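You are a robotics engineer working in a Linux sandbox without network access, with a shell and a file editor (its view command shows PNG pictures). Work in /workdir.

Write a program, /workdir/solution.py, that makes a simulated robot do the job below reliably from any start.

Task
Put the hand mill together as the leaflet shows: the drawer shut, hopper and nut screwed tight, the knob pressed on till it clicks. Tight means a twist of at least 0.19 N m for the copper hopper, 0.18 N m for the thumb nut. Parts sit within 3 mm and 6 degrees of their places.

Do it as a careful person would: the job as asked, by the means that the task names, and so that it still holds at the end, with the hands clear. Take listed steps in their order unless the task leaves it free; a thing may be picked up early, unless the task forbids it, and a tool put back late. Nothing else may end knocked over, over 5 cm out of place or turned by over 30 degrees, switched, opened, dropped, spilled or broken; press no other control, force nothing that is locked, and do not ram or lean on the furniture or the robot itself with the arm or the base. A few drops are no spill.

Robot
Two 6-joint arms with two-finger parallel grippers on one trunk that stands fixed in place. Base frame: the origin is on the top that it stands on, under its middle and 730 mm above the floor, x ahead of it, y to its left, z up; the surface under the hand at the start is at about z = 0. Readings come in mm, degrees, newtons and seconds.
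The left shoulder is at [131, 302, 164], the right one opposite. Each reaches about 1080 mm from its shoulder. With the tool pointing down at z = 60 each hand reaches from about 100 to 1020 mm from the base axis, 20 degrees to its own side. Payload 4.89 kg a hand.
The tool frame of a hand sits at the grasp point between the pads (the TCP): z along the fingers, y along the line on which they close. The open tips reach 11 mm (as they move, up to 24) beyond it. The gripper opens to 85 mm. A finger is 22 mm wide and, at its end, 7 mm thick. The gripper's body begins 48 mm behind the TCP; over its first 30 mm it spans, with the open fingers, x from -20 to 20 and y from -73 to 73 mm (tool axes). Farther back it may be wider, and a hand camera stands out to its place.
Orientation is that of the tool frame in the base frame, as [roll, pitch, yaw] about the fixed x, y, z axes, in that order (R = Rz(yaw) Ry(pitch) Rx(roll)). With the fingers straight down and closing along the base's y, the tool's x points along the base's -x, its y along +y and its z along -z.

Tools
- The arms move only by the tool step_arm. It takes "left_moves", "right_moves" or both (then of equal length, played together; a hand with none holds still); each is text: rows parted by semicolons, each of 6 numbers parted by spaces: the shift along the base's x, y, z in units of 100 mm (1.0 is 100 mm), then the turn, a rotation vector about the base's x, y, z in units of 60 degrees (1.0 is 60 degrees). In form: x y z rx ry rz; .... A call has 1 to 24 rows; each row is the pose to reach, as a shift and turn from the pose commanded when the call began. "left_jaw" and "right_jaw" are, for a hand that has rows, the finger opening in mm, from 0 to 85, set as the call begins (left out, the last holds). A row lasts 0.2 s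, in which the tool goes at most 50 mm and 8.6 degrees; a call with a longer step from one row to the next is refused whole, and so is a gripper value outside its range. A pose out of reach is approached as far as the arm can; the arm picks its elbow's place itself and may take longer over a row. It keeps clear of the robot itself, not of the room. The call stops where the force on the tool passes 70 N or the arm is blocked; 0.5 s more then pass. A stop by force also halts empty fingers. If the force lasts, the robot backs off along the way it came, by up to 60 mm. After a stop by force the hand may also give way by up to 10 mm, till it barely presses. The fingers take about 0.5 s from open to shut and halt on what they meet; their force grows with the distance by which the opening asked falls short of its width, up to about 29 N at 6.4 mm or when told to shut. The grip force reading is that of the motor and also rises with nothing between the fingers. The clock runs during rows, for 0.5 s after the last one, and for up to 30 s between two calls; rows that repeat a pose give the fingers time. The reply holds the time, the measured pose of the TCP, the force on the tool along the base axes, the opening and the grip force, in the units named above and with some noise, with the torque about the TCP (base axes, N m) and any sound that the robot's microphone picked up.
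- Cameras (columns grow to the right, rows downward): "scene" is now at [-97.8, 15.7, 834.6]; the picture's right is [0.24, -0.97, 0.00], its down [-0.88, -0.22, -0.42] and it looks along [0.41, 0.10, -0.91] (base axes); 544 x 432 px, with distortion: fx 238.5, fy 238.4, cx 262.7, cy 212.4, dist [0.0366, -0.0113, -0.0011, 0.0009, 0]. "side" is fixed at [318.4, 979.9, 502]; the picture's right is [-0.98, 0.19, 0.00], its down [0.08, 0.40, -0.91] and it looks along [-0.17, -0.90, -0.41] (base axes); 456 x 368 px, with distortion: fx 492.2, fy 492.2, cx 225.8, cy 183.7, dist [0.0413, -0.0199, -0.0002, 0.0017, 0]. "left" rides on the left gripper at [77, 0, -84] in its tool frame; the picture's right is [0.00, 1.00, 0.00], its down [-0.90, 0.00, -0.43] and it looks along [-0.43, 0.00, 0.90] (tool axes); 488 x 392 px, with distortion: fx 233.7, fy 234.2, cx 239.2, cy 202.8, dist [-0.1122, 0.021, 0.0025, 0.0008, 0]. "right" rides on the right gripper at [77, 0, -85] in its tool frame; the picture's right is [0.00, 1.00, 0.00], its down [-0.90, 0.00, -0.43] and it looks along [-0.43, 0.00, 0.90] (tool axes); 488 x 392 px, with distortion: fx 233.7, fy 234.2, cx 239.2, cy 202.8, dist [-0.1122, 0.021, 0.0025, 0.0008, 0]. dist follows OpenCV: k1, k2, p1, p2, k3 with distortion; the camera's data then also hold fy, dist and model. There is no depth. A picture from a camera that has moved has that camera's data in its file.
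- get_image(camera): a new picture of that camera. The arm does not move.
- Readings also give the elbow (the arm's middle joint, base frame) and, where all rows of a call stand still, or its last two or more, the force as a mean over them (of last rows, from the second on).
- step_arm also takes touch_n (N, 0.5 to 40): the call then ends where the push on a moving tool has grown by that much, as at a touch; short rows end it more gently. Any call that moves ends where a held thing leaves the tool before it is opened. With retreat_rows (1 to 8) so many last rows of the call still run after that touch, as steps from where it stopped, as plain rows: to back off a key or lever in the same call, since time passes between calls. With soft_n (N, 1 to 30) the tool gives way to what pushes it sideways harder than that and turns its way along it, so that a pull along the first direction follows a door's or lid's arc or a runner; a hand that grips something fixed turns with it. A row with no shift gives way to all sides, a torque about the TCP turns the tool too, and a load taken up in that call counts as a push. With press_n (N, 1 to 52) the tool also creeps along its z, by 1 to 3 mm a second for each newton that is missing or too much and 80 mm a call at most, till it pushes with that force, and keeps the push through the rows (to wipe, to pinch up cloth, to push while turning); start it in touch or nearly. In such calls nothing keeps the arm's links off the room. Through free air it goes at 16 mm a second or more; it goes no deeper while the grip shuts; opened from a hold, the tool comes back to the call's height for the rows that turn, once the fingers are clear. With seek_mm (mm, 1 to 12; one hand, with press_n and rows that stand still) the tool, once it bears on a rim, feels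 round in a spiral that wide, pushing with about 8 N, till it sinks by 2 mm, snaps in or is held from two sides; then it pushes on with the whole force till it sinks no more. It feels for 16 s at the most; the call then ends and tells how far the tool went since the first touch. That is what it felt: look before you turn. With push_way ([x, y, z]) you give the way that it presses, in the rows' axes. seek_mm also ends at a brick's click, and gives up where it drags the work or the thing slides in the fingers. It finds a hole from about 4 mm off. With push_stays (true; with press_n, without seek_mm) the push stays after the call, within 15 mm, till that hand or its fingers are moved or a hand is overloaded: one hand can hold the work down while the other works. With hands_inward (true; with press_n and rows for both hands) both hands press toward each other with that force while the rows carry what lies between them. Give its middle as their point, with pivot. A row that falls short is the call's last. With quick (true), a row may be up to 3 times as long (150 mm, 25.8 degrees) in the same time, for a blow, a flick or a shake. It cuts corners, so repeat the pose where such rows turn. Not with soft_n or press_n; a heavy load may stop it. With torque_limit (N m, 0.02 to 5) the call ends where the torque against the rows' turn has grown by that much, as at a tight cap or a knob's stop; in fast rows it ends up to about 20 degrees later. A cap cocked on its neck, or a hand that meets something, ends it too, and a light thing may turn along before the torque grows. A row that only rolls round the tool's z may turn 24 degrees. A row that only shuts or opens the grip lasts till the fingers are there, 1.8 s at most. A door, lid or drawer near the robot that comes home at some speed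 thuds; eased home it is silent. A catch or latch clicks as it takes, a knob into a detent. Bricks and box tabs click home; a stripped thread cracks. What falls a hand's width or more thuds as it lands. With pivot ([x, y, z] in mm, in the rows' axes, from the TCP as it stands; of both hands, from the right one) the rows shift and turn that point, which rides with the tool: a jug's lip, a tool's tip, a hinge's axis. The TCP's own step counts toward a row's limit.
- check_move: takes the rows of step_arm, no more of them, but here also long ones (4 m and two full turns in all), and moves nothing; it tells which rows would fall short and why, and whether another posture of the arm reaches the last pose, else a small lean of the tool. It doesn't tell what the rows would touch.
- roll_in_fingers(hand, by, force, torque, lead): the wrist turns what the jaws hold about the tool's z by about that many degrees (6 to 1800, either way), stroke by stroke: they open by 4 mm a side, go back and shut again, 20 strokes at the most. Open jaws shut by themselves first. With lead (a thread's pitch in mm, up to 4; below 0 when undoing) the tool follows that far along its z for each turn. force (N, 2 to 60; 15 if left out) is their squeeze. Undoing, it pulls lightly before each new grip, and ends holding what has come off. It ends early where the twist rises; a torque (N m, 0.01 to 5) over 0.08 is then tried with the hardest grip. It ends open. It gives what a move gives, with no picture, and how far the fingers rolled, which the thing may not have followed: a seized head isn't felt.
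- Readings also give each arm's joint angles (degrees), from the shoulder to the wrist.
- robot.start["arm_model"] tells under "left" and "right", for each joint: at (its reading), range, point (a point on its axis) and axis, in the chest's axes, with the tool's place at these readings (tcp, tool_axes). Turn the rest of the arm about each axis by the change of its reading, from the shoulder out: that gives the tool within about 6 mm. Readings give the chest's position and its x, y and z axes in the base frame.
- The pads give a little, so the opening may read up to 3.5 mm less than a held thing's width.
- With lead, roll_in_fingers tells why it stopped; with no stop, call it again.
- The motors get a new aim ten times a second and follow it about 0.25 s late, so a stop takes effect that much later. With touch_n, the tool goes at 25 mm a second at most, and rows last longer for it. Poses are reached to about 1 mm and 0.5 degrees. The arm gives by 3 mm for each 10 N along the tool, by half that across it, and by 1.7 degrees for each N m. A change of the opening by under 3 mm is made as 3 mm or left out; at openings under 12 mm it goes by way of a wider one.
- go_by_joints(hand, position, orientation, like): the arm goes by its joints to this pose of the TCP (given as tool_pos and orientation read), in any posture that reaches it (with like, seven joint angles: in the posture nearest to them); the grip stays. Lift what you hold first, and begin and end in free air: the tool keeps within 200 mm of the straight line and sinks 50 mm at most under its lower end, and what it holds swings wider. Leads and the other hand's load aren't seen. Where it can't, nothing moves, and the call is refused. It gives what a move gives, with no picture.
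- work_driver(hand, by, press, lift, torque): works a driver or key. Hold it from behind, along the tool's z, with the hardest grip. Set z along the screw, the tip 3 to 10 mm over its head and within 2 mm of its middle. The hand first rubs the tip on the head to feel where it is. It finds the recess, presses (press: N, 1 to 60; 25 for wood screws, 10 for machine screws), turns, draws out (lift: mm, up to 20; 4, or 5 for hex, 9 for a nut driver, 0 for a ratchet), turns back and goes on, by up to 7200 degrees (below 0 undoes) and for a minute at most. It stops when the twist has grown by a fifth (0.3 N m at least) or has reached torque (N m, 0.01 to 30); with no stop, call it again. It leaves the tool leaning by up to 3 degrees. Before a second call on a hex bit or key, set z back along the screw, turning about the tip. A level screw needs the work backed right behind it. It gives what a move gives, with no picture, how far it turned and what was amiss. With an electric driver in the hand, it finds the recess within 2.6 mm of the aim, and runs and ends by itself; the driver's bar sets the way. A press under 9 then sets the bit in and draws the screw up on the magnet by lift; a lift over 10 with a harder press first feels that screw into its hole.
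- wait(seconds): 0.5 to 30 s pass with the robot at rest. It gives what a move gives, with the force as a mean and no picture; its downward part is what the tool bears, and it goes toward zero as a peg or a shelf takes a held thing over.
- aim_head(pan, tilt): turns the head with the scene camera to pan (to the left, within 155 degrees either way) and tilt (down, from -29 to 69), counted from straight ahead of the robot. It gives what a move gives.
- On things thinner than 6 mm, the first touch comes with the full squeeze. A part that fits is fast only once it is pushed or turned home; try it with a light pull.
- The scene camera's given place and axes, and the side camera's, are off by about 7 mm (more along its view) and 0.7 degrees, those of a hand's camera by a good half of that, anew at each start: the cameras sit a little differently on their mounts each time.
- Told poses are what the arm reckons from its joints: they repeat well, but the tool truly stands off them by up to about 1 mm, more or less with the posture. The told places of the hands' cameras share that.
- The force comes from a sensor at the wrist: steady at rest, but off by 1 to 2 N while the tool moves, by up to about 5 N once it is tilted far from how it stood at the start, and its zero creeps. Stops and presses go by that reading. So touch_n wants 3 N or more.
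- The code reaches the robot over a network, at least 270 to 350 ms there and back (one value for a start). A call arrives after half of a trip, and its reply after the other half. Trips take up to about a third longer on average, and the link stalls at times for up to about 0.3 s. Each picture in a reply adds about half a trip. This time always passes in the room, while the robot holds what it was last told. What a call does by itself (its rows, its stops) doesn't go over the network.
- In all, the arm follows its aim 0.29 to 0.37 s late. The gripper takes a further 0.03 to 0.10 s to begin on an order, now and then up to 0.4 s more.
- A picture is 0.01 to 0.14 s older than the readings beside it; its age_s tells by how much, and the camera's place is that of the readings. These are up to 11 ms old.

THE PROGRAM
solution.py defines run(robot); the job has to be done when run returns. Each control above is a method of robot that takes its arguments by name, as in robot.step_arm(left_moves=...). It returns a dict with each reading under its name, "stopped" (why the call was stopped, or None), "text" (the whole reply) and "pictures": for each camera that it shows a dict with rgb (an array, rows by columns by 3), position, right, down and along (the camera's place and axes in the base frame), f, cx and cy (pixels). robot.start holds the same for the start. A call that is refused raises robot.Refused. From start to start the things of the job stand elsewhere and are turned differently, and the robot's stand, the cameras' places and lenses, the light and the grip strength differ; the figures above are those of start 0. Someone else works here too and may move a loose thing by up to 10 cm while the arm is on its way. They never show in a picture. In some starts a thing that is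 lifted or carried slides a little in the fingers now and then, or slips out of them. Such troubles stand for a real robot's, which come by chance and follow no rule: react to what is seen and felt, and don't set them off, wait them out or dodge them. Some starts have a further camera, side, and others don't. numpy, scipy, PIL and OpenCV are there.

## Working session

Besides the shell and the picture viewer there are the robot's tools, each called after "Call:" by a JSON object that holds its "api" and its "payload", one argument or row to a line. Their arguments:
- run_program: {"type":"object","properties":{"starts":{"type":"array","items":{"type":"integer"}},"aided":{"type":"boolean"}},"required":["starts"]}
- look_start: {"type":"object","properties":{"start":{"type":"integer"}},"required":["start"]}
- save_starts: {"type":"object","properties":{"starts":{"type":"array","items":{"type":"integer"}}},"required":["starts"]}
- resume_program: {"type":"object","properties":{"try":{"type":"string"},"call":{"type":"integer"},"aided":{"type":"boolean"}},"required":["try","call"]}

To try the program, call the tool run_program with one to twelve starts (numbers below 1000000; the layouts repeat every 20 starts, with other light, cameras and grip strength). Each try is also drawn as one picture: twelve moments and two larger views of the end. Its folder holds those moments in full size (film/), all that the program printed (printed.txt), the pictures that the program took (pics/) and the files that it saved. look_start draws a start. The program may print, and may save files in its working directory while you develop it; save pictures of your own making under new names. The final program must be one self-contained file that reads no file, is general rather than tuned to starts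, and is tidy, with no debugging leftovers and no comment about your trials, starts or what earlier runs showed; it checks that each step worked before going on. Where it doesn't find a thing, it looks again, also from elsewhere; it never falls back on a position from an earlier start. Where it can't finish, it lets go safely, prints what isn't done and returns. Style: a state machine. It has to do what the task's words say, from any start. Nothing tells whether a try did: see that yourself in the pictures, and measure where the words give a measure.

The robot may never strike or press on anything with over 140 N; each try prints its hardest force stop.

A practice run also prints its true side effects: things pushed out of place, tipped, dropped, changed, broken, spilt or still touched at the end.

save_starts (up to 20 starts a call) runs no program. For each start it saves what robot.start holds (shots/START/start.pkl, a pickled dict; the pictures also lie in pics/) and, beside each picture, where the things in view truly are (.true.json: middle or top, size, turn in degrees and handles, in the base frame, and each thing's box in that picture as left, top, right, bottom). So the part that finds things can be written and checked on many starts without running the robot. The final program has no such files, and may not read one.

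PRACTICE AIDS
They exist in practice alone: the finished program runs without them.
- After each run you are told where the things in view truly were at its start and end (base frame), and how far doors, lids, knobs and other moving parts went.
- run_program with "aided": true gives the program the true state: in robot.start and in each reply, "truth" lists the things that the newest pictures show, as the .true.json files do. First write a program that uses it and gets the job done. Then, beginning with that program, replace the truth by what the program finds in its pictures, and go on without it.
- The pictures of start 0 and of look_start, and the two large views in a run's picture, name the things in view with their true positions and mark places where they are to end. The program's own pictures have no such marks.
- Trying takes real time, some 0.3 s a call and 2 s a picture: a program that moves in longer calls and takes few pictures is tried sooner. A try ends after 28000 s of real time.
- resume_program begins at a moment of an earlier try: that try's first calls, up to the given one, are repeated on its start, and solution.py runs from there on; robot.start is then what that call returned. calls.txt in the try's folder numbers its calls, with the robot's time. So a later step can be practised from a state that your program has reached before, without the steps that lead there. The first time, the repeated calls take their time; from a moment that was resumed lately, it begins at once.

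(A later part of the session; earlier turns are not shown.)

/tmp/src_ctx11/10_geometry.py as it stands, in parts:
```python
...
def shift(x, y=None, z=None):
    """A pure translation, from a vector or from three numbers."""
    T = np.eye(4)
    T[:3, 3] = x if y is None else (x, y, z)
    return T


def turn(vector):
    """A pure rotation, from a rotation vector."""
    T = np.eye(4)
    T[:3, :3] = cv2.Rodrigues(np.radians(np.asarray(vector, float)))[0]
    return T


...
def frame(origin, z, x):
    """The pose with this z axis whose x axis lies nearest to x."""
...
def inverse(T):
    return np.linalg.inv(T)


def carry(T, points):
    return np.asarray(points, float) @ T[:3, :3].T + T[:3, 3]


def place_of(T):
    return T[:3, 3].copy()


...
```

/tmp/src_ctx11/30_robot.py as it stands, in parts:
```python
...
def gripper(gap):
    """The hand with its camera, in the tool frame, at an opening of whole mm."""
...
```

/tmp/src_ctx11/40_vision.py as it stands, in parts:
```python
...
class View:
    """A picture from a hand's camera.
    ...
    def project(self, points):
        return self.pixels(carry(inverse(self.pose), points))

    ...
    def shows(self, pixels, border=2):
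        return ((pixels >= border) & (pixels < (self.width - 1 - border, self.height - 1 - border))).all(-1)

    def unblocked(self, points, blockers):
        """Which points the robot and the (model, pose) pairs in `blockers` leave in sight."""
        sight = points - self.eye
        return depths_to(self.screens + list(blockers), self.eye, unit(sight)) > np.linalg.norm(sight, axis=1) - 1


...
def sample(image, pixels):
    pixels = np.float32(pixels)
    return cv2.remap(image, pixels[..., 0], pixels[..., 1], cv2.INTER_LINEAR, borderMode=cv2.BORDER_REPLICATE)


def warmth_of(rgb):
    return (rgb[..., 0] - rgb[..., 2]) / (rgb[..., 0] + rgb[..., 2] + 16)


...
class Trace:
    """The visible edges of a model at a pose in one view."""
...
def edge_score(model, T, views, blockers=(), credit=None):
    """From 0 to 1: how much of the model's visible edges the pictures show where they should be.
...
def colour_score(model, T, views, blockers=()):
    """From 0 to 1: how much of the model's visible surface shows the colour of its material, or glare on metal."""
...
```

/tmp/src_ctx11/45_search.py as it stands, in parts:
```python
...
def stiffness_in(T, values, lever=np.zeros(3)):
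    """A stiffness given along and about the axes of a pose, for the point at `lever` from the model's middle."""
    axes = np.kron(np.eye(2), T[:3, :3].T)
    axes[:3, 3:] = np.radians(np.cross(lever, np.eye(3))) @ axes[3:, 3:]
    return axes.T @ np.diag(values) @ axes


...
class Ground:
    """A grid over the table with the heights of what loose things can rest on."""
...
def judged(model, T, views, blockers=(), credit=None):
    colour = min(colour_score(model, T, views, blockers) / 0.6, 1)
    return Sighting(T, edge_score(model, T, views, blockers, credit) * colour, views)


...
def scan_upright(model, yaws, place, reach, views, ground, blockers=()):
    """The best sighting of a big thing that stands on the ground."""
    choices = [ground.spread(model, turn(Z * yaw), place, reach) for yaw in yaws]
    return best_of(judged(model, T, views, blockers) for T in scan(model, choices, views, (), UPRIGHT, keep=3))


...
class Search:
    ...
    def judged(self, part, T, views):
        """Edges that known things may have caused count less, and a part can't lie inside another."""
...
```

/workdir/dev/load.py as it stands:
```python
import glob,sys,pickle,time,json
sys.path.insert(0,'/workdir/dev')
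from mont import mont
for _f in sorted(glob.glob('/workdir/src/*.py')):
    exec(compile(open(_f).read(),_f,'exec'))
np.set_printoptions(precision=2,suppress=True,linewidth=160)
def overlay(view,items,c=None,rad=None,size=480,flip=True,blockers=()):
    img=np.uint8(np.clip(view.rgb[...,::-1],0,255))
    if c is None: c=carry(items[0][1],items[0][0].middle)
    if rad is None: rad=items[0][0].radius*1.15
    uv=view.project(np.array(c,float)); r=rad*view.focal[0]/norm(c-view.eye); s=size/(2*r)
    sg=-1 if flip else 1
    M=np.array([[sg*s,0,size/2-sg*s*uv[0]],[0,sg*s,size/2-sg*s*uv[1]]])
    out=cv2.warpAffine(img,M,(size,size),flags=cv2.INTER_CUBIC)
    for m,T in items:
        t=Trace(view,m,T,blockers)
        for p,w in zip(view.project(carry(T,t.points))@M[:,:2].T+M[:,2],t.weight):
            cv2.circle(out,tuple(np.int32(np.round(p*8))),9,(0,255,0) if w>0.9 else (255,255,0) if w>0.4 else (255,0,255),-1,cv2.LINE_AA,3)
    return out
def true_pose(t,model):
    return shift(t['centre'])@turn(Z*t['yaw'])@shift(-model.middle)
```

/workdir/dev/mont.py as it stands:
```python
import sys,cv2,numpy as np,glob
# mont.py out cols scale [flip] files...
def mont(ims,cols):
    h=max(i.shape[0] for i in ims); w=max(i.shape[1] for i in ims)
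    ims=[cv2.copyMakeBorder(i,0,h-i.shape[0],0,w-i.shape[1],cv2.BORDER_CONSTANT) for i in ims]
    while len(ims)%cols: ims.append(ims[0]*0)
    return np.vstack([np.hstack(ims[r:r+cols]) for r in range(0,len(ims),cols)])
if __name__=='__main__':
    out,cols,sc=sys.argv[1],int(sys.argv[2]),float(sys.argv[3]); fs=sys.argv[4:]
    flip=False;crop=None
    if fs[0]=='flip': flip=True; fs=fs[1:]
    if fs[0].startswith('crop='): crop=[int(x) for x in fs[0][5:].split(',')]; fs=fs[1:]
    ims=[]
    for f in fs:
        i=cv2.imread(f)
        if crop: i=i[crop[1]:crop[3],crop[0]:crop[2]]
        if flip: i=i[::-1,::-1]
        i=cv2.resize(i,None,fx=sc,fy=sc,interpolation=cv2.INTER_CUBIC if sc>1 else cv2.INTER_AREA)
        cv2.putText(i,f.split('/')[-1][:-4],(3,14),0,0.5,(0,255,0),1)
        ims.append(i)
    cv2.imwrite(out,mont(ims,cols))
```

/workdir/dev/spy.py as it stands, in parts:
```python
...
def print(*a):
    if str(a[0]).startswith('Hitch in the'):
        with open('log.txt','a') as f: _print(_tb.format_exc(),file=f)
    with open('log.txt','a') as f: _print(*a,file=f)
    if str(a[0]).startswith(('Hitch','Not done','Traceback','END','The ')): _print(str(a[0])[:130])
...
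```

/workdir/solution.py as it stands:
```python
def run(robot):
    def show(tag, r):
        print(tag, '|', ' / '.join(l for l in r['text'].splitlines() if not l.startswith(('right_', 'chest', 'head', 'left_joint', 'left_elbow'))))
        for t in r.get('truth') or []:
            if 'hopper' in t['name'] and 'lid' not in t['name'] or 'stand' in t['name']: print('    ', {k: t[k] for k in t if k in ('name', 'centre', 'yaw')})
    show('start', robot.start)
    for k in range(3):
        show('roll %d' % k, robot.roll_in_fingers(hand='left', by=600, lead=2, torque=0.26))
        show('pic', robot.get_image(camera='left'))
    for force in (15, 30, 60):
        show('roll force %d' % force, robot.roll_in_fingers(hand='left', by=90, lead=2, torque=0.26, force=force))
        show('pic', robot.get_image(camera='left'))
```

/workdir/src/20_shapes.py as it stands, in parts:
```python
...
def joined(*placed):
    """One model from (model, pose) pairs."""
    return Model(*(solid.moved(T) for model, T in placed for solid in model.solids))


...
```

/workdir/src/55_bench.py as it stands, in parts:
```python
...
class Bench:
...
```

```bash
cd /workdir; cp /tmp/sol_v1.py solution.py; cut -c1-520 runs/056_start106/printed.txt | head -20; ls runs/055_start106/pics | grep png | sort -n | awk -F_ '$1>150 && $1<260' | tr '\n' ' '; sed -n 150,226p runs/055_start106/calls.txt | awk '{printf "%s:%s:%s ", $1,$2,substr($4,1,4)}'
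```

```text
start | time_s: 553.8 / left_tool_pos: [368.9, 47.6, 140.8] / left_orientation: [179.7, 0.1, 150.3] / left_force: [0.1, -0.6, 0.2] / left_wrist_torque: [0.07, 0.01, -0.01] / left_finger_gap: 72.3 / left_grip_force: 0.1 / left joints allow a turn about the tool's z of: [180.0, -170.0]
     {'name': 'hand mill stand', 'centre': [353.0, 47.0, 50.0], 'yaw': -88.0}
     {'name': 'copper hopper', 'centre': [368.0, 47.0, 110.0], 'yaw': 109.0}
roll 0 | time_s: 595.0 / left_tool_pos: [368.1, 47.1, 137.0] / left_orientation: [-179.9, 0.2, 89.7] / left_force: [0.0, -0.3, 0.0] / left_mean force: [0.18, -0.32, 0.13] / left_wrist_torque: [0.03, 0.0, -0.01] / left_finger_gap: 72.3 / left_grip_force: 0.1 / fingers rolled: 600.0 / strokes: 5
     {'name': 'hand mill stand', 'centre': [353.0, 47.0, 50.0], 'yaw': -88.0}
     {'name': 'copper hopper', 'centre': [368.0, 47.0, 110.0], 'yaw': -124.0}
pic | taken
     {'name': 'hand mill stand', 'centre': [353.0, 47.0, 50.0], 'yaw': -88.0}
     {'name': 'copper hopper', 'centre': [368.0, 47.0, 110.0], 'yaw': -124.0}
roll 1 | time_s: 636.4 / left_tool_pos: [368.0, 47.6, 136.0] / left_orientation: [-179.7, 0.3, 29.4] / left_force: [0.1, -0.6, 0.0] / left_mean force: [0.19, -0.6, 0.1] / left_wrist_torque: [0.08, 0.02, -0.02] / left_finger_gap: 71.6 / left_grip_force: 0.1 / fingers rolled: 600.0 / strokes: 5
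     {'name': 'hand mill stand', 'centre': [353.0, 47.0, 50.0], 'yaw': -88.0}
     {'name': 'copper hopper', 'centre': [368.0, 47.0, 110.0], 'yaw': -4.0}
pic | taken
     {'name': 'hand mill stand', 'centre': [353.0, 47.0, 50.0], 'yaw': -88.0}
     {'name': 'copper hopper', 'centre': [368.0, 47.0, 110.0], 'yaw': -4.0}
roll 2 | time_s: 685.8 / left_tool_pos: [368.0, 47.4, 135.8] / left_orientation: [-179.8, -0.4, 149.3] / left_force: [0.2, -0.7, 0.1] / left_mean force: [0.23, -0.84, 0.01] / left_wrist_torque: [0.09, 0.04, -0.02] / left_finger_gap: 71.6 / left_grip_force: 0.1 / fingers rolled: 600.0 / strokes: 5
     {'name': 'hand mill stand', 'centre': [353.0, 47.0, 50.0], 'yaw': -88.0}
     {'name': 'copper hopper', 'centre': [368.0, 47.0, 110.0], 'yaw': 116.0}
pic | taken
     {'name': 'hand mill stand', 'centre': [353.0, 47.0, 50.0], 'yaw': -88.0}
153_left.png 155_left.png 169_left.png 184_left.png 186_left.png 200_left.png 213_left.png 215_left.png 224_left.png 226_left.png 229_left.png 232_left.png 234_left.png 236_left.png 241_left.png 256_left.png 150:371.9:step 151:374.3:step 152:374.7:get_ 153:380.6:step 154:381.0:get_ 155:381.6:chec 156:385.4:step 157:386.6:step 158:387.7:step 159:388.9:step 160:391.1:step 161:393.4:step 162:397.0:step 163:398.3:step 164:399.5:step 165:400.7:step 166:401.9:step 167:402.2:get_ 168:403.8:step 169:405.0:step 170:406.2:step 171:411.5:step 172:412.7:step 173:413.9:step 174:415.1:step 175:416.3:step 176:419.3:step 177:420.9:step 178:423.3:step 179:423.7:get_ 180:427.3:step 181:427.7:get_ 182:428.2:chec 183:432.0:step 184:433.2:step 185:435.4:step 186:438.0:step 187:439.7:step 188:443.9:step 189:444.2:get_ 190:449.1:step 191:449.4:get_ 192:454.2:step 193:454.6:get_ 194:461.8:step 195:466.0:step 196:466.3:get_ 197:471.1:step 198:471.4:get_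 199:476.2:step 200:476.6:get_ 201:485.6:step 202:490.5:step 203:492.1:step 204:492.5:get_ 205:493.1:chec 206:496.9:step 207:498.1:step 208:499.3:step 209:500.5:step 210:502.7:step 211:504.9:step 212:510.2:step 213:511.8:step 214:513.2:step 215:514.4:step 216:515.5:step 217:516.7:step 218:517.1:get_ 219:519.0:step 220:520.2:step 221:521.4:step 222:526.5:step 223:527.7:step 224:528.9:step 225:530.1:step 226:531.2:step 
```

```bash
cd /workdir; P=runs/055_start106/pics; python3 dev/mont.py /tmp/m.png 4 0.8 $P/200_left.png $P/213_left.png $P/215_left.png $P/224_left.png $P/226_left.png $P/229_left.png $P/232_left.png $P/234_left.png $P/236_left.png $P/241_left.png $P/256_left.png; ls $P | grep png | sort -n | awk -F_ '$1>250 && $1<330' | tr '\n' ' '; ls runs/056_start106 runs/056_start106/pics; python3 - <<'E'
import json
d=json.load(open('/workdir/shots/6/pics/000_left.true.json')) if __import__('os').path.exists('/workdir/shots/6/pics/000_left.true.json') else None
import glob
f=glob.glob('/workdir/shots/6/**/*scene*.true.json',recursive=True)[0]
for t in json.load(open(f)) if isinstance(json.load(open(f)),list) else json.load(open(f)).get('things',[]):
    if 'hopper' in t['name']: print(t)
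E
```

```text
256_left.png 271_left.png 273_left.png 287_left.png 289_left.png 303_left.png 305_left.png 318_left.png 320_left.png runs/056_start106:
calls.txt
film
film.png
pics
printed.txt
solution.py

runs/056_start106/pics:
282_left.json
282_left.png
285_left.json
285_left.png
288_left.json
288_left.png
290_left.json
290_left.png
292_left.json
292_left.png
295_left.json
295_left.png
{'name': 'hopper lid', 'centre': [458.0, -123.0, 21.0], 'size': [58.0, 58.0, 18.0], 'yaw': -114.0, 'tilt': 0, 'foot_top_z': [12.0, 30.0], 'box': [294, 178, 311, 194]}
{'name': 'copper hopper', 'centre': [423.0, 266.0, 42.0], 'size': [58.0, 58.0, 60.0], 'yaw': -130.0, 'tilt': 0, 'foot_top_z': [12.0, 72.0], 'box': [182, 177, 202, 200]}
```

View /tmp/m.png

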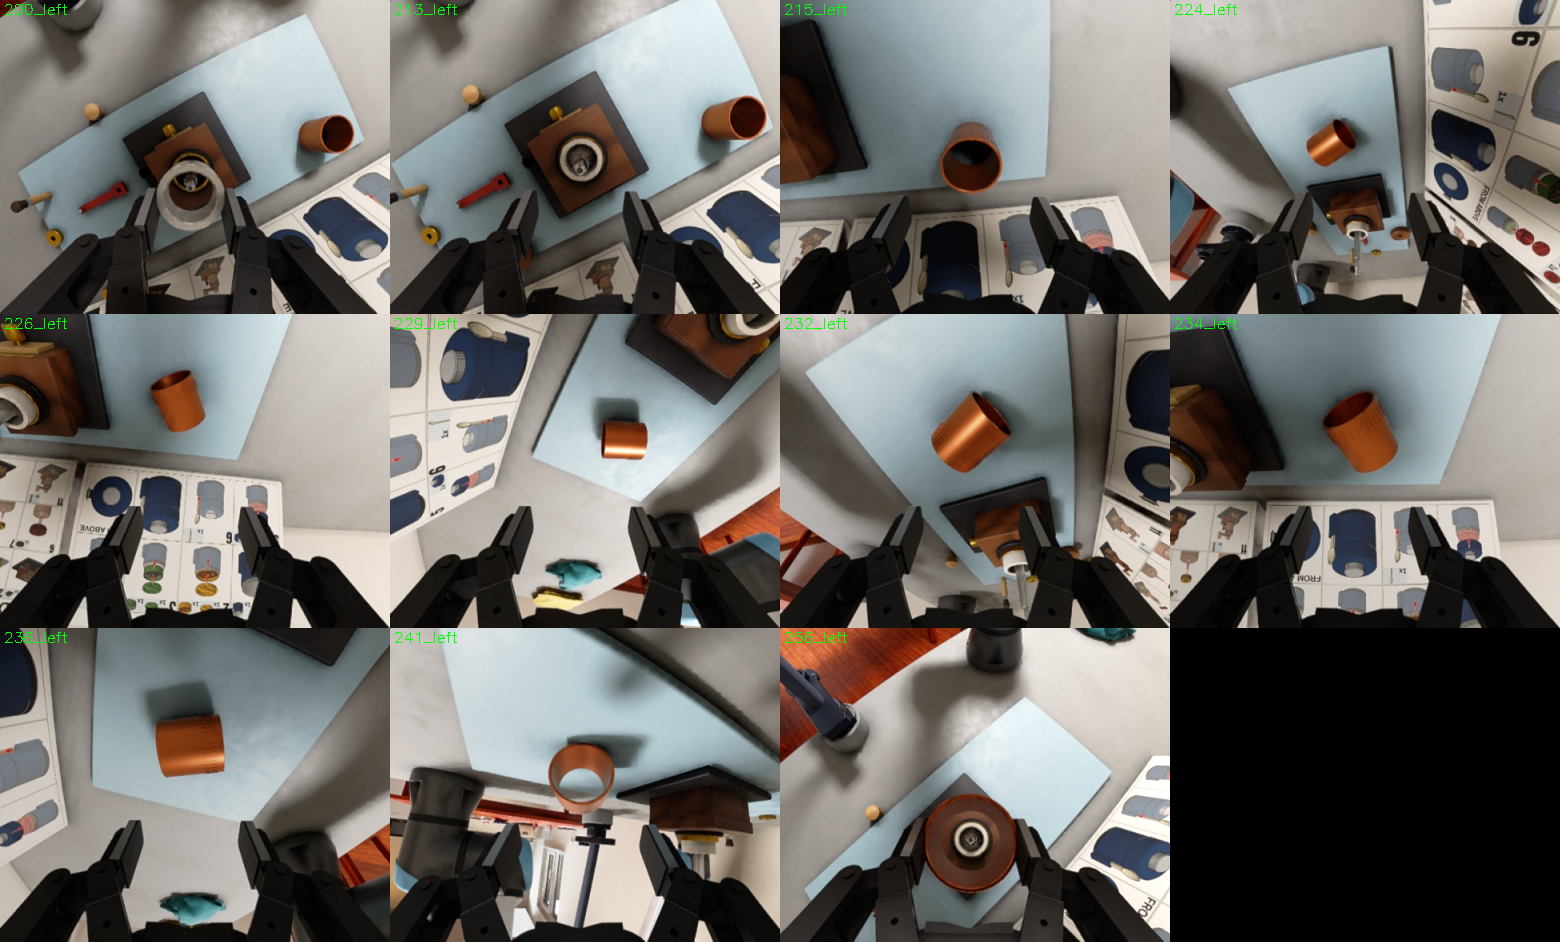

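```bash
cd /workdir; cat > solution.py <<'E'
def run(robot):
    for t in robot.start.get('truth') or []:
        print({k: t[k] for k in t if k != 'box'})
E
python3 - <<'E'
import json,glob,collections
T=collections.defaultdict(dict)
for f in sorted(glob.glob('/workdir/shots/*/**/*.true.json',recursive=True)):
    s=int(f.split('/')[3]); d=json.load(open(f))
    for t in d if isinstance(d,list) else d.get('things',[]): T[t['name']][s]=t.get('tilt')
for n,v in T.items(): print(n,[v.get(s) for s in range(19)])
E
```

```text
hand mill stand [0, 0, 0, 0, 0, 0, 0, 0, 0, 0, 0, 0, 0, 0, 0, 0, 0, 0, 0]
spice drawer [0, 0, 0, 0, 0, 0, 0, 0, 0, 0, 0, 0, 0, 0, 0, 0, 0, 0, 0]
cone spindle [0, 97, 97, 0, 0, 97, 0, 0, 0, 0, 0, 0, 0, 97, 97, 44, 97, 0, 0]
grinding ring [27, 0, 0, 0, 0, 0, 0, 0, 0, 0, 0, 0, 0, 0, 0, 0, 0, 0, 0]
hopper lid [0, 0, 24, 0, 0, 0, 0, 0, 0, 0, 0, 0, 0, 0, 0, 0, 0, 0, 26]
setting collar [37, 42, 0, 35, 0, 0, 0, 42, 45, 0, 43, 0, 0, 0, 44, 36, 0, 0, 33]
mill crank [0, 0, 0, 0, 0, 0, 0, 0, 0, 0, 0, 0, 0, 0, 0, 0, 0, 0, 0]
mill brush [0, 0, 0, 0, 0, 0, 0, 0, 0, 0, 0, 0, 0, 0, 0, 0, 0, 0, 0]
copper hopper [0, 0, 0, 0, 22, 0, 0, 0, 0, 0, 0, 0, 0, 0, 0, 0, 0, 0, 0]
thumb nut [0, 0, 0, 0, 0, 180, 178, 0, 0, 0, 0, 0, 0, 0, 42, 0, 0, 0, 39]
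crank knob [81, 81, 81, 0, 81, 0, 0, 0, 0, 0, 81, 81, 0, 0, 0, 0, 81, 0, 0]
hand mill leaflet [0, 0, 0, 0, 0, 0, 0, 0, 0, 0, 0, 0, 0, 0, 0, 0, 0, 0, 0]
lunch jar leaflet [0, 0, 0, 0, 0, 0, 0, 0, 0, 0, 0, 0, 0, 0, 0, 0, 0, 0, 0]
blue board [0, 0, 0, None, 0, 0, 0, None, None, 0, 0, 0, 0, None, 0, None, 0, 0, 0]
```

Call:
{"api": "resume_program", "payload": {
  "try": "055_start106",
  "call": 239,
  "aided": true
}}

```text
start 106: the program ran to its end; ended at 554 s after 0 calls; force stops 0; side effects: none; picture: runs/057_start106/film.png
truly, at the start (base frame, mm): hand mill stand middle [350.0, 50.0, 50.0], turned -90.0 degrees; spice drawer middle [302.0, 200.0, 30.0], turned -90.0 degrees; cone spindle middle [435.0, 353.0, 67.0], turned 124.0 degrees; grinding ring middle [297.0, 303.0, 24.0], turned -161.0 degrees; hopper lid middle [458.0, -123.0, 21.0], turned -114.0 degrees; setting collar middle [366.0, -252.0, 17.0], turned -35.0 degrees; mill crank middle [345.0, -123.0, 23.0], turned -90.0 degrees; mill brush middle [290.0, -218.0, 51.0], turned -90.0 degrees; copper hopper middle [423.0, 266.0, 42.0], turned -130.0 degrees; thumb nut middle [518.0, -222.0, 9.0], turned -129.0 degrees; crank knob middle [206.0, -58.0, 16.0], turned 91.0 degrees; lunch jar leaflet middle [627.0, 270.0, 133.0], turned -90.0 degrees; hand mill leaflet middle [627.0, -170.0, 133.0], turned -90.0 degrees; blue board middle [350.0, 50.0, 6.0], turned -90.0 degrees
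truly, at the end (base frame, mm): hand mill stand middle [353.0, 47.0, 50.0], turned -88.0 degrees; spice drawer middle [350.0, 46.0, 42.0], turned -88.0 degrees; cone spindle middle [368.0, 47.0, 129.0], turned 86.0 degrees; grinding ring middle [368.0, 47.0, 92.0], turned -175.0 degrees; hopper lid middle [458.0, -123.0, 21.0], turned -114.0 degrees; setting collar middle [366.0, -252.0, 17.0], turned -35.0 degrees; mill crank middle [345.0, -123.0, 23.0], turned -90.0 degrees; mill brush middle [290.0, -218.0, 51.0], turned -90.0 degrees; copper hopper middle [368.0, 47.0, 110.0], turned 109.0 degrees; thumb nut middle [518.0, -222.0, 9.0], turned -129.0 degrees; crank knob middle [206.0, -58.0, 16.0], turned 91.0 degrees; blue board middle [350.0, 50.0, 6.0], turned -90.0 degrees; hand mill leaflet middle [627.0, -170.0, 133.0], turned -90.0 degrees; lunch jar leaflet middle [627.0, 270.0, 133.0], turned -90.0 degrees
{'name': 'hand mill stand', 'centre': [353.0, 47.0, 50.0], 'size': [160.0, 170.0, 76.0], 'yaw': -88.0, 'tilt': 0, 'foot_top_z': [12.0, 88.0]}
{'name': 'spice drawer', 'centre': [350.0, 46.0, 42.0], 'size': [62.0, 116.0, 35.0], 'yaw': -88.0, 'tilt': 0, 'foot_top_z': [24.0, 59.0]}
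{'name': 'cone spindle', 'centre': [368.0, 47.0, 129.0], 'size': [32.0, 32.0, 110.0], 'yaw': 86.0, 'tilt': 0, 'foot_top_z': [74.0, 184.0]}
{'name': 'grinding ring', 'centre': [368.0, 47.0, 92.0], 'size': [45.0, 45.0, 24.0], 'yaw': -175.0, 'tilt': 0, 'foot_top_z': [80.0, 104.0]}
{'name': 'hopper lid', 'centre': [458.0, -123.0, 21.0], 'size': [58.0, 58.0, 18.0], 'yaw': -114.0, 'tilt': 0, 'foot_top_z': [12.0, 30.0]}
{'name': 'setting collar', 'centre': [366.0, -252.0, 17.0], 'size': [32.0, 32.0, 10.0], 'yaw': -35.0, 'tilt': 0, 'foot_top_z': [12.0, 22.0]}
{'name': 'mill crank', 'centre': [345.0, -123.0, 23.0], 'size': [98.0, 22.0, 21.0], 'yaw': -90.0, 'tilt': 0, 'foot_top_z': [12.0, 33.0]}
{'name': 'mill brush', 'centre': [290.0, -218.0, 51.0], 'size': [19.0, 19.0, 77.0], 'yaw': -90.0, 'tilt': 0, 'foot_top_z': [12.0, 89.0]}
{'name': 'copper hopper', 'centre': [368.0, 47.0, 110.0], 'size': [58.0, 58.0, 60.0], 'yaw': 109.0, 'tilt': 180, 'foot_top_z': [80.0, 140.0]}
{'name': 'thumb nut', 'centre': [518.0, -222.0, 9.0], 'size': [26.0, 26.0, 17.0], 'yaw': -129.0, 'tilt': 178, 'foot_top_z': [-1.0, 18.0]}
{'name': 'crank knob', 'centre': [206.0, -58.0, 16.0], 'size': [28.0, 28.0, 32.0], 'yaw': 91.0, 'tilt': 0, 'foot_top_z': [0.0, 32.0]}
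{'name': 'blue board', 'centre': [350.0, 50.0, 6.0], 'size': [620.0, 260.0, 12.0], 'yaw': -90.0, 'tilt': 0, 'foot_top_z': [0.0, 12.0]}
{'name': 'hand mill leaflet', 'centre': [627.0, -170.0, 133.0], 'size': [420.0, 193.0, 265.0], 'yaw': -90.0, 'tilt': 0, 'foot_top_z': [0.0, 265.0]}
{'name': 'lunch jar leaflet', 'centre': [627.0, 270.0, 133.0], 'size': [420.0, 193.0, 265.0], 'yaw': -90.0, 'tilt': 0, 'foot_top_z': [0.0, 265.0]}
```

```bash
cd /workdir; cp /tmp/sol_v1.py solution.py
```

```text
(no output)
```

```bash
cd /workdir; grep -E "note (ring|hopper) .*tilt [0-9]+/(8[0-9]|9[0-9]|1[0-9][0-9])" runs/*/log.txt | cut -c1-150 | awk -F: '{c[$1]++; if(c[$1]<3) print}' | head -30; python3 - <<'E'
import json,glob
for run,ns in (('053_start6',None),):
    fs=sorted(glob.glob(f'/workdir/runs/{run}/view_*.pkl'),key=lambda f:int(f.split('_')[-1][:-4])); print([int(f.split('_')[-1][:-4]) for f in fs][-30:])
E
```

```text
[264, 277, 283, 294, 296, 298, 301, 303, 305, 307, 319, 321, 323, 326, 328, 330, 333, 335, 337, 340, 342, 344, 354, 356, 358, 361, 363, 365, 367, 380]
```

```bash
cd /workdir; for s in 108 102 113; do echo == $s; grep -n roll_in runs/055_start$s/calls.txt | tr '\n' ';'; echo; done; cat dev/fake.py; ls runs/055_start108/pics | grep png | sort -n | sed 's/.png//' | tr '\n' ' ' | cut -c1-3000
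```

```text
== 108
281:281 661.5 s roll_in_fingers;282:282 709.1 s roll_in_fingers;458:458 1116.6 s roll_in_fingers;459:459 1177.8 s roll_in_fingers;460:460 1213.0 s roll_in_fingers;619:619 1635.6 s roll_in_fingers;925:925 2444.5 s roll_in_fingers;1092:1092 2894.8 s roll_in_fingers;1129:1129 2987.7 s roll_in_fingers;1291:1291 3413.2 s roll_in_fingers;1443:1443 3811.9 s roll_in_fingers;
== 102
216:216 519.5 s roll_in_fingers;217:217 568.4 s roll_in_fingers;375:375 936.5 s roll_in_fingers;376:376 999.2 s roll_in_fingers;377:377 1035.2 s roll_in_fingers;
== 113
202:202 468.9 s roll_in_fingers;203:203 515.5 s roll_in_fingers;400:400 946.6 s roll_in_fingers;401:401 1009.0 s roll_in_fingers;402:402 1043.4 s roll_in_fingers;
from load import *
exec(open('/workdir/dev/aid.py').read()); exec(open('/workdir/dev/const9.py').read())
class Fake:
    """kinematic stand-in: jumps to the last row"""
    class Refused(Exception): pass
    def __init__(s,n):
        s.start=pickle.load(open(f'/workdir/shots/{n}/start.pkl','rb'))
        T={}
        for f in glob.glob(f'/workdir/shots/{n}/pics/*.true.json'):
            d=json.load(open(f))
            for t in (d if isinstance(d,list) else d['things']): T[t['name']]=t
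        T.setdefault('blue board',dict(name='blue board',centre=T['hand mill stand']['centre'],yaw=-90))
        s.start['truth']=list(T.values())
        s.own=Rig(s); s.rows=0
    def reply(s): return dict(s.own.readings,stopped=None,text='')
    def step_arm(s,**k):
        for arm in s.own.arms:
            m=k.get(arm.name+'_moves')
            if m:
                s.rows+=m.count(';')+1
                r=np.array(m.split(';')[-1].split(),float); T=turn(r[3:]*60)@arm.pose; T[:3,3]=place_of(arm.pose)+r[:3]*100
                put(arm,T,k.get(arm.name+'_jaw',arm.gap))
        return s.reply()
    def check_move(s,**k): return s.reply()
    def get_image(s,camera): return dict(s.reply(),pictures=s.start['pictures'])
def put(arm,T,gap=85):
    q=arm.linkage.posture(T); r=arm.rig.readings; h=arm.name
    r[h+'_tool_pos']=place_of(T); r[h+'_orientation']=Rotation.from_matrix(T[:3,:3]).as_euler('xyz',degrees=True); r[h+'_joint angles']=np.insert(q,2,0); r[h+'_finger_gap']=gap
000_left 000_right 000_scene 000_side 003_left 004_right 008_left 011_left 014_left 017_left 019_left 022_left 024_left 027_left 031_left 035_right 038_right 041_right 044_right 046_right 049_right 051_right 054_right 058_right 062_right 065_right 068_right 071_right 087_right 094_right 097_right 099_right 102_right 116_right 126_left 140_left 154_left 161_left 163_left 165_left 169_left 171_left 173_left 177_left 189_left 209_left 212_right 223_right 226_left 240_left 254_left 256_left 270_left 285_left 287_left 300_left 314_left 316_left 329_left 332_right 345_right 361_right 364_right 376_right 379_right 381_right 384_right 387_right 389_right 391_right 402_right 418_right 421_left 435_left 454_left 457_right 459_right 461_right 464_right 477_right 491_right 494_left 503_right 519_left 522_left 524_left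 527_left 530_left 532_left 534_left 535_left 538_left 540_left 542_left 545_left 547_left 549_left 553_left 555_left 557_left 559_left 561_left 563_left 565_left 567_left 569_left 571_left 574_right 576_right 578_right 581_right 583_right 586_right 588_right 591_left 594_left 597_left 599_left 601_left 603_left 605_left 608_right 611_right 613_right 616_right 620_right 622_right 624_right 627_left 630_left 632_left 635_left 637_left 639_left 642_left 645_right 647_right 649_right 652_right 655_right 657_right 659_right 660_right 663_left 671_right 684_left 687_left 689_left 691_left 694_left 696_left 698_left 699_left 702_left 704_left 707_left 710_left 712_left 714_left 717_left 719_left 721_left 723_left 725_left 727_left 729_left 731_left 733_left 735_left 738_right 740_right 743_right 745_right 749_right 751_right 753_right 756_left 758_left 761_left 764_left 767_left 769_left 771_left 774_right 776_right 779_right 781_right 783_right 785_right 788_left 791_left 793_left 795_left 797_left 799_left 802_right 804_right 806_right 809_right 813_right 815_right 817_right 819_right 822_left 830_right 834_left 837_left 839_left 841_left 844_left 846_left 848_left 849_left 852_left 854_left 856_left 859_left 862_left 864_left 867_left 869_left 871_left 873_left 875_left 877_left 879_left 881_left 883_left 885_left 888_right 890_right 892_right 894_right 897_right 899_right 901_right 905_left 907_left 909_left 912_left 916_left 918_left 920_left 923_right 925_right 928_right 932_right 934_right 936_right 938_right 941_left 943_left 946_left 948_left 952_left 954_left 956_left 959_right 961_right 963_right 966_right 969_right 971_right 973_right 974_right 977_left 985_right 997_left 1001_left 1003_left 1005_left 1008_left 1010_left 1012_left 1013_left 1016_left 1018_left 1020_left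 1023_left 1025_left 1027_left 1029_left 1031_left 1033_left 1035_left 1037_left 1039_left 1041_left 1044_right 1046_right 1048_right 1052_right 1054_right 1056_right 1058_right 1060_right 1062_right 1064_right 1066_right 1069_right 1071_right 1074_left 1077_left 1080_left 1083_left 1087_left 1089_left 1091_left 1094_right 1096_right 1099_right 1101_right 1105_right 1107_rig
```

```bash
cd /workdir; P=runs/055_start108/pics; python3 dev/mont.py /tmp/m.png 4 0.8 $P/491_right.png $P/494_left.png $P/503_right.png $P/519_left.png $P/522_left.png $P/524_left.png $P/527_left.png $P/530_left.png $P/532_left.png $P/534_left.png $P/535_left.png $P/538_left.png; sed -n 440,480p runs/055_start108/calls.txt | awk '{printf "%s:%s:%s ", $1,$2,substr($4,1,4)}'; cat $P/522_left.json
```

```text
440:1019.6:step 441:1020.0:get_ 442:1024.3:step 443:1028.4:step 444:1028.9:get_ 445:1031.7:step 446:1035.5:step 447:1036.7:step 448:1037.9:step 449:1039.1:step 450:1040.7:step 451:1044.4:step 452:1044.8:get_ 453:1046.9:step 454:1050.7:step 455:1051.9:step 456:1053.1:step 457:1054.3:step 458:1116.6:roll 459:1177.8:roll 460:1213.0:roll 461:1214.4:step 462:1216.5:step 463:1220.2:step 464:1221.7:step 465:1224.0:step 466:1224.4:get_ 467:1229.9:step 468:1232.0:step 469:1232.5:get_ 470:1237.1:step 471:1237.6:get_ 472:1242.2:step 473:1242.6:get_ 474:1248.5:step 475:1251.5:step 476:1251.8:get_ 477:1256.5:step 478:1256.9:get_ 479:1261.6:step 480:1262.1:get_ {"position": [284.9, -19.1, 385.2], "right": [1.0, -0.0012, -0.0051], "down": [-0.0012, -1.0, 0.0093], "along": [-0.0051, -0.0093, -1.0], "f": 233.7, "cx": 239.2, "cy": 202.8, "fy": 234.2, "dist": [-0.1122, 0.021, 0.0025, 0.0008, 0], "model": "radial", "age_s": 0.022}
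```

View /tmp/m.png

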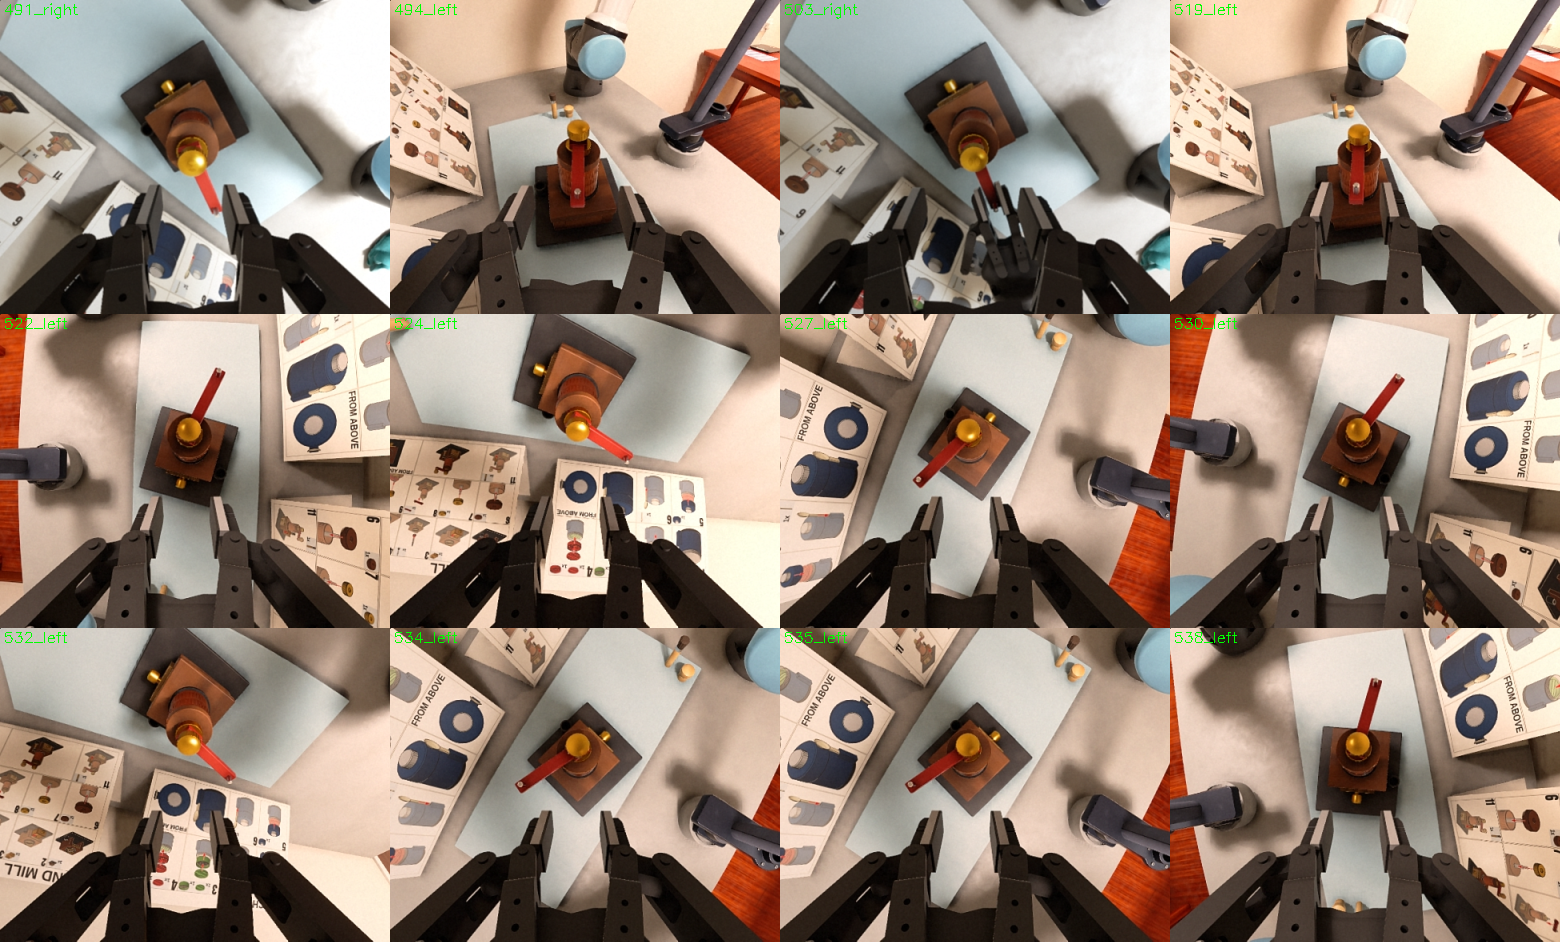

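```bash
cd /workdir/dev; export OMP_NUM_THREADS=1 OPENBLAS_NUM_THREADS=1; cat load.py; cat > pv.py <<'E'
# views straight from a run's pics (no spy needed)
from load import *
import json,os
from PIL import Image
def pic(run,name):
    f=f'/workdir/runs/0{run.replace("/","_start")}/pics/{name}'; d=json.load(open(f+'.json')); d['rgb']=np.array(Image.open(f+'.png').convert('RGB')); return d
def pview(run,name,mount,gap=60):
    d=pic(run,name); C=shift(d['position']); C[:3,:3]=np.column_stack([d['right'],d['down'],d['along']]); C=frame(d['position'],d['along'],d['right'])
    hand=C@inverse(CAMERA); v=View(d,hand,mount,[(gripper(gap),hand)]); v.name=name; return v
def names(run,cam,lo,hi):
    fs=[os.path.basename(f)[:-4] for f in glob.glob(f'/workdir/runs/0{run.replace("/","_start")}/pics/*_{cam}.png')]
    return sorted([f for f in fs if lo<=int(f.split('_')[0])<=hi],key=lambda f:int(f.split('_')[0]))
def stand_at(x,y,yaw): return shift(x,y,12)@turn(Z*yaw)@shift(0,15,0)
def calib(run,cam,S):
    m=np.eye(4); vs=[pview(run,n,m,85) for n in names(run,cam,5,62)]; vs=[v for v in vs if len(Trace(v,STAND,S).points)>60]
    S=fit(STAND,S,vs,(12,10,8,6,4,3,2),UPRIGHT,mount=m); return m,S,vs
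E
cat > t55.py <<'E'
from pv import *
run='55/108'; m,S,vs=calib(run,'left',stand_at(281,8,-15)); print(place_of(m).round(1),judged(STAND,S,vs).score)
S=stand_at(280,16,-16)
firm=[(PARTS[n].model,shift(PARTS[n].seat)) for n in Bench.FIRM]; mill=joined((STAND,np.eye(4)),*firm)
for n in names(run,'left',490,545):
    v=pview(run,n,m,34); T=fit(mill,S,[v],(7,4,3,2,2),UPRIGHT)
    N=T@shift(PARTS['nut'].seat); N=fit(NUT,N,[v],(5,3,2,2),stiffness_in(N,(30,30,30,3,3,100),-NUT.middle),[(mill,T)])
    px=v.project(carry(N,[[0,0,17],[7,0,15],[-7,0,15],[0,7,15],[0,-7,15]])); rgb=sample(v.rgb,px[None])[0]
    print(n,'mill %.2f %.2f'%(edge_score(mill,T,[v]),colour_score(mill,T,[v])),'nut %.2f %.2f'%(edge_score(NUT,N,[v],[(mill,T)]),colour_score(NUT,N,[v],[(mill,T)])),np.median(rgb,0).round(),'warm %.2f'%warmth_of(np.median(rgb,0)))
E
python3 t55.py
```

```text
import glob,sys,pickle,time,json
sys.path.insert(0,'/workdir/dev')
from mont import mont
for _f in sorted(glob.glob('/workdir/src/*.py')):
    exec(compile(open(_f).read(),_f,'exec'))
np.set_printoptions(precision=2,suppress=True,linewidth=160)
def overlay(view,items,c=None,rad=None,size=480,flip=True,blockers=()):
    img=np.uint8(np.clip(view.rgb[...,::-1],0,255))
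    if c is None: c=carry(items[0][1],items[0][0].middle)
    if rad is None: rad=items[0][0].radius*1.15
    uv=view.project(np.array(c,float)); r=rad*view.focal[0]/norm(c-view.eye); s=size/(2*r)
    sg=-1 if flip else 1
    M=np.array([[sg*s,0,size/2-sg*s*uv[0]],[0,sg*s,size/2-sg*s*uv[1]]])
    out=cv2.warpAffine(img,M,(size,size),flags=cv2.INTER_CUBIC)
    for m,T in items:
        t=Trace(view,m,T,blockers)
        for p,w in zip(view.project(carry(T,t.points))@M[:,:2].T+M[:,2],t.weight):
            cv2.circle(out,tuple(np.int32(np.round(p*8))),9,(0,255,0) if w>0.9 else (255,255,0) if w>0.4 else (255,0,255),-1,cv2.LINE_AA,3)
    return out
def true_pose(t,model):
    return shift(t['centre'])@turn(Z*t['yaw'])@shift(-model.middle)
[ 4.   0.  -5.3] 0.7124011847150996
494_left mill 0.58 0.33 nut 0.22 0.14 [179. 108.  12.] warm 0.80
519_left mill 0.56 0.34 nut 0.54 0.18 [190. 121.  19.] warm 0.76
522_left mill 0.65 0.43 nut 0.13 0.17 [170. 101.   9.] warm 0.83
524_left mill 0.64 0.62 nut 0.51 0.35 [225. 143.  23.] warm 0.76
527_left mill 0.64 0.53 nut 0.23 0.28 [199. 125.  16.] warm 0.79
530_left mill 0.65 0.43 nut 0.15 0.16 [164.  95.   8.] warm 0.83
532_left mill 0.61 0.56 nut 0.45 0.34 [213. 137.  22.] warm 0.76
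534_left mill 0.65 0.51 nut 0.10 0.19 [168. 103.   9.] warm 0.82
535_left mill 0.66 0.52 nut 0.08 0.20 [175. 108.  12.] warm 0.80
538_left mill 0.66 0.41 nut 0.09 0.20 [180. 109.  11.] warm 0.82
540_left mill 0.68 0.64 nut 0.45 0.33 [214. 137.  21.] warm 0.77
542_left mill 0.64 0.56 nut 0.37 0.35 [193. 119.  14.] warm 0.80
545_left mill 0.66 0.43 nut 0.15 0.26 [214. 132.  17.] warm 0.79
```

```bash
cd /workdir/dev; export OMP_NUM_THREADS=1 OPENBLAS_NUM_THREADS=1; cat > t56.py <<'E'
from pv import *
out={}
for d in sorted(glob.glob('/workdir/runs/05[05]_start*')+glob.glob('/workdir/runs/047_start*')):
    run=d.split('/')[-1][1:].replace('_start','/')
    try: vs=[pview(run,names(run,c,1,8)[0],np.eye(4),85) for c in ('left','right')]
    except IndexError: continue
    board=scan_upright(BOARD,range(-12,13,3),300*X,260,vs,Ground((0,0),(9,9),[]))
    pts=carry(board.pose,[(x,y,12) for x in range(-120,121,10) for y in range(-300,301,10)])
    row=[]
    for v in vs:
        px=v.project(pts); ok=v.shows(px)&v.unblocked(pts,()); rgb=sample(v.rgb,px[None,ok])[0]
        lit=rgb[(rgb.max(1)<248)&(rgb.min(1)>60)]
        g=np.median(lit/lit.mean(1,keepdims=True),0); row.append((g,np.median(lit),len(lit),len(rgb)))
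    out[run]=(board.pose,[r[0] for r in row])
    print(run,'%.2f'%board.score,*[(r[0].round(3).tolist(),int(r[1]),r[2],r[3]) for r in row],flush=True)
pickle.dump(out,open('/tmp/wb.pkl','wb'))
G=np.array([g for _,gs in out.values() for g in gs]); print(np.round(np.median(G,0),3).tolist(),G.std(0).round(3).tolist())
E
time python3 t56.py
```

```text
47/13 0.54 ([0.8939999938011169, 1.0360000133514404, 1.0729999542236328], 164, 946, 1309) ([0.9179999828338623, 1.0269999504089355, 1.0529999732971191], 170, 1271, 1524)
47/14 0.47 ([0.9810000061988831, 1.0230000019073486, 1.0], 144, 853, 1279) ([0.9269999861717224, 1.031999945640564, 1.0420000553131104], 182, 1250, 1512)
47/16 0.64 ([0.8859999775886536, 1.0360000133514404, 1.0770000219345093], 149, 1118, 1525) ([0.921999990940094, 1.0390000343322754, 1.0390000343322754], 182, 958, 1353)
47/17 0.25 ([0.9679999947547913, 1.0180000066757202, 1.0149999856948853], 207, 1198, 1458) ([0.9559999704360962, 1.0130000114440918, 1.031000018119812], 198, 1290, 1516)
47/18 0.73 ([0.9380000233650208, 1.0260000228881836, 1.0369999408721924], 186, 912, 1223) ([0.953000009059906, 1.0190000534057617, 1.0269999504089355], 203, 1317, 1525)
47/31 0.51 ([0.8870000243186951, 1.0429999828338623, 1.069000005722046], 173, 1189, 1525) ([0.9089999794960022, 1.0329999923706055, 1.0570000410079956], 182, 915, 1320)
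47/33 0.35 ([0.9049999713897705, 1.031999945640564, 1.062999963760376], 162, 979, 1338) ([0.9480000138282776, 1.034000039100647, 1.0199999809265137], 187, 1283, 1523)
47/34 0.43 ([0.9229999780654907, 1.0360000133514404, 1.0399999618530273], 168, 936, 1309) ([0.953000009059906, 1.034000039100647, 1.0130000114440918], 190, 1275, 1507)
47/36 0.52 ([0.9319999814033508, 1.024999976158142, 1.0420000553131104], 185, 1152, 1525) ([0.8820000290870667, 1.0429999828338623, 1.0759999752044678], 170, 640, 1360)
47/37 0.37 ([0.9649999737739563, 1.0460000038146973, 0.9890000224113464], 170, 1041, 1455) ([0.8769999742507935, 1.0420000553131104, 1.0809999704360962], 161, 1035, 1513)
47/38 0.65 ([0.9629999995231628, 1.0420000553131104, 0.9959999918937683], 153, 797, 1211) ([0.9459999799728394, 1.0420000553131104, 1.0110000371932983], 211, 1229, 1525)
47/39 0.47 ([0.8479999899864197, 1.0449999570846558, 1.1059999465942383], 184, 840, 1493) ([0.9620000123977661, 1.0290000438690186, 1.0089999437332153], 199, 1185, 1502)
50/53 0.50 ([0.9070000052452087, 1.0410000085830688, 1.0509999990463257], 151, 917, 1324) ([0.9200000166893005, 1.0399999618530273, 1.0410000085830688], 161, 1200, 1524)
50/54 0.65 ([0.9539999961853027, 1.0299999713897705, 1.0230000019073486], 168, 883, 1279) ([0.9359999895095825, 1.0290000438690186, 1.0360000133514404], 178, 1266, 1513)
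50/57 0.58 ([0.9639999866485596, 1.031999945640564, 1.003000020980835], 187, 1039, 1458) ([1.0, 1.0169999599456787, 0.9829999804496765], 194, 1141, 1513)
50/60 0.37 ([0.9449999928474426, 1.0509999990463257, 1.0019999742507935], 161, 1137, 1525) ([0.9869999885559082, 1.0410000085830688, 0.9700000286102295], 187, 618, 1254)
50/61 0.58 ([0.8989999890327454, 1.034999966621399, 1.065000057220459], 160, 994, 1388) ([0.8820000290870667, 1.0390000343322754, 1.0779999494552612], 178, 1250, 1525)
50/62 0.56 ([0.8960000276565552, 1.027999997138977, 1.0750000476837158], 187, 1092, 1392) ([0.9070000052452087, 1.0290000438690186, 1.062000036239624], 167, 1203, 1525)
50/66 0.44 ([0.902999997138977, 1.0260000228881836, 1.0709999799728394], 170, 1180, 1525) ([0.9330000281333923, 1.0329999923706055, 1.0579999685287476], 149, 653, 1416)
50/67 0.56 ([0.9100000262260437, 1.0410000085830688, 1.0479999780654907], 140, 1064, 1499) ([0.9509999752044678, 1.0329999923706055, 1.0160000324249268], 170, 978, 1328)
50/68 0.44 ([0.9309999942779541, 1.0410000085830688, 1.0269999504089355], 168, 1041, 1462) ([0.9679999947547913, 1.031000018119812, 1.0010000467300415], 175, 1124, 1471)
50/72 0.61 ([0.9319999814033508, 1.0490000247955322, 1.0210000276565552], 163, 992, 1393) ([0.9399999976158142, 1.0379999876022339, 1.0240000486373901], 167, 1211, 1504)
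50/75 0.46 ([0.9100000262260437, 1.0329999923706055, 1.0570000410079956], 169, 1116, 1495) ([0.9049999713897705, 1.027999997138977, 1.0679999589920044], 152, 936, 1314)
50/85 0.63 ([0.9430000185966492, 1.034999966621399, 1.0219999551773071], 143, 853, 1292) ([1.0199999809265137, 1.0160000324249268, 0.9649999737739563], 185, 1241, 1512)
55/100 0.73 ([0.9539999961853027, 1.0360000133514404, 1.0089999437332153], 181, 1181, 1525) ([0.9779999852180481, 1.0269999504089355, 0.9940000176429749], 193, 881, 1239)
55/101 0.61 ([0.9380000233650208, 1.0260000228881836, 1.0369999408721924], 170, 1045, 1396) ([0.953000009059906, 1.0210000276565552, 1.0260000228881836], 206, 1287, 1525)
55/102 0.56 ([0.8999999761581421, 1.0210000276565552, 1.0789999961853027], 180, 1131, 1388) ([0.9210000038146973, 1.0119999647140503, 1.065999984741211], 181, 1283, 1525)
55/103 0.46 ([0.9039999842643738, 1.0540000200271606, 1.0399999618530273], 183, 1178, 1525) ([0.9490000009536743, 1.0420000553131104, 1.0089999437332153], 143, 779, 1256)
55/104 0.54 ([0.8970000147819519, 1.0329999923706055, 1.0700000524520874], 188, 1168, 1491) ([0.9290000200271606, 1.0260000228881836, 1.0440000295639038], 173, 1202, 1494)
55/106 0.64 ([0.9129999876022339, 1.0269999504089355, 1.059999942779541], 162, 1127, 1524) ([0.949999988079071, 1.0210000276565552, 1.027999997138977], 186, 1059, 1438)
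55/107 0.58 ([0.9879999756813049, 1.0410000085830688, 0.972000002861023], 152, 1039, 1499) ([0.949999988079071, 1.024999976158142, 1.0269999504089355], 168, 979, 1317)
55/108 0.47 ([1.027999997138977, 1.0089999437332153, 0.9629999995231628], 177, 1027, 1460) ([0.9480000138282776, 1.0169999599456787, 1.034999966621399], 198, 1175, 1461)
55/113 0.62 ([0.9120000004768372, 1.0230000019073486, 1.0640000104904175], 162, 985, 1334) ([0.9240000247955322, 1.0169999599456787, 1.059000015258789], 170, 1266, 1523)
55/114 0.56 ([0.9190000295639038, 1.034000039100647, 1.0479999780654907], 152, 891, 1286) ([0.9350000023841858, 1.0190000534057617, 1.0460000038146973], 177, 1272, 1511)
55/116 0.59 ([0.902999997138977, 1.0479999780654907, 1.0479999780654907], 159, 1144, 1525) ([0.9369999766349792, 1.0399999618530273, 1.0230000019073486], 178, 933, 1345)
55/118 0.54 ([1.0140000581741333, 1.0130000114440918, 0.9729999899864197], 183, 855, 1196) ([0.9480000138282776, 1.0269999504089355, 1.024999976158142], 195, 1328, 1525)
[0.9340000152587891, 1.031999945640564, 1.0369999408721924] [0.03400000184774399, 0.009999999776482582, 0.03099999949336052]
real	0m16.054s
user	0m15.528s
sys	0m0.239s
```

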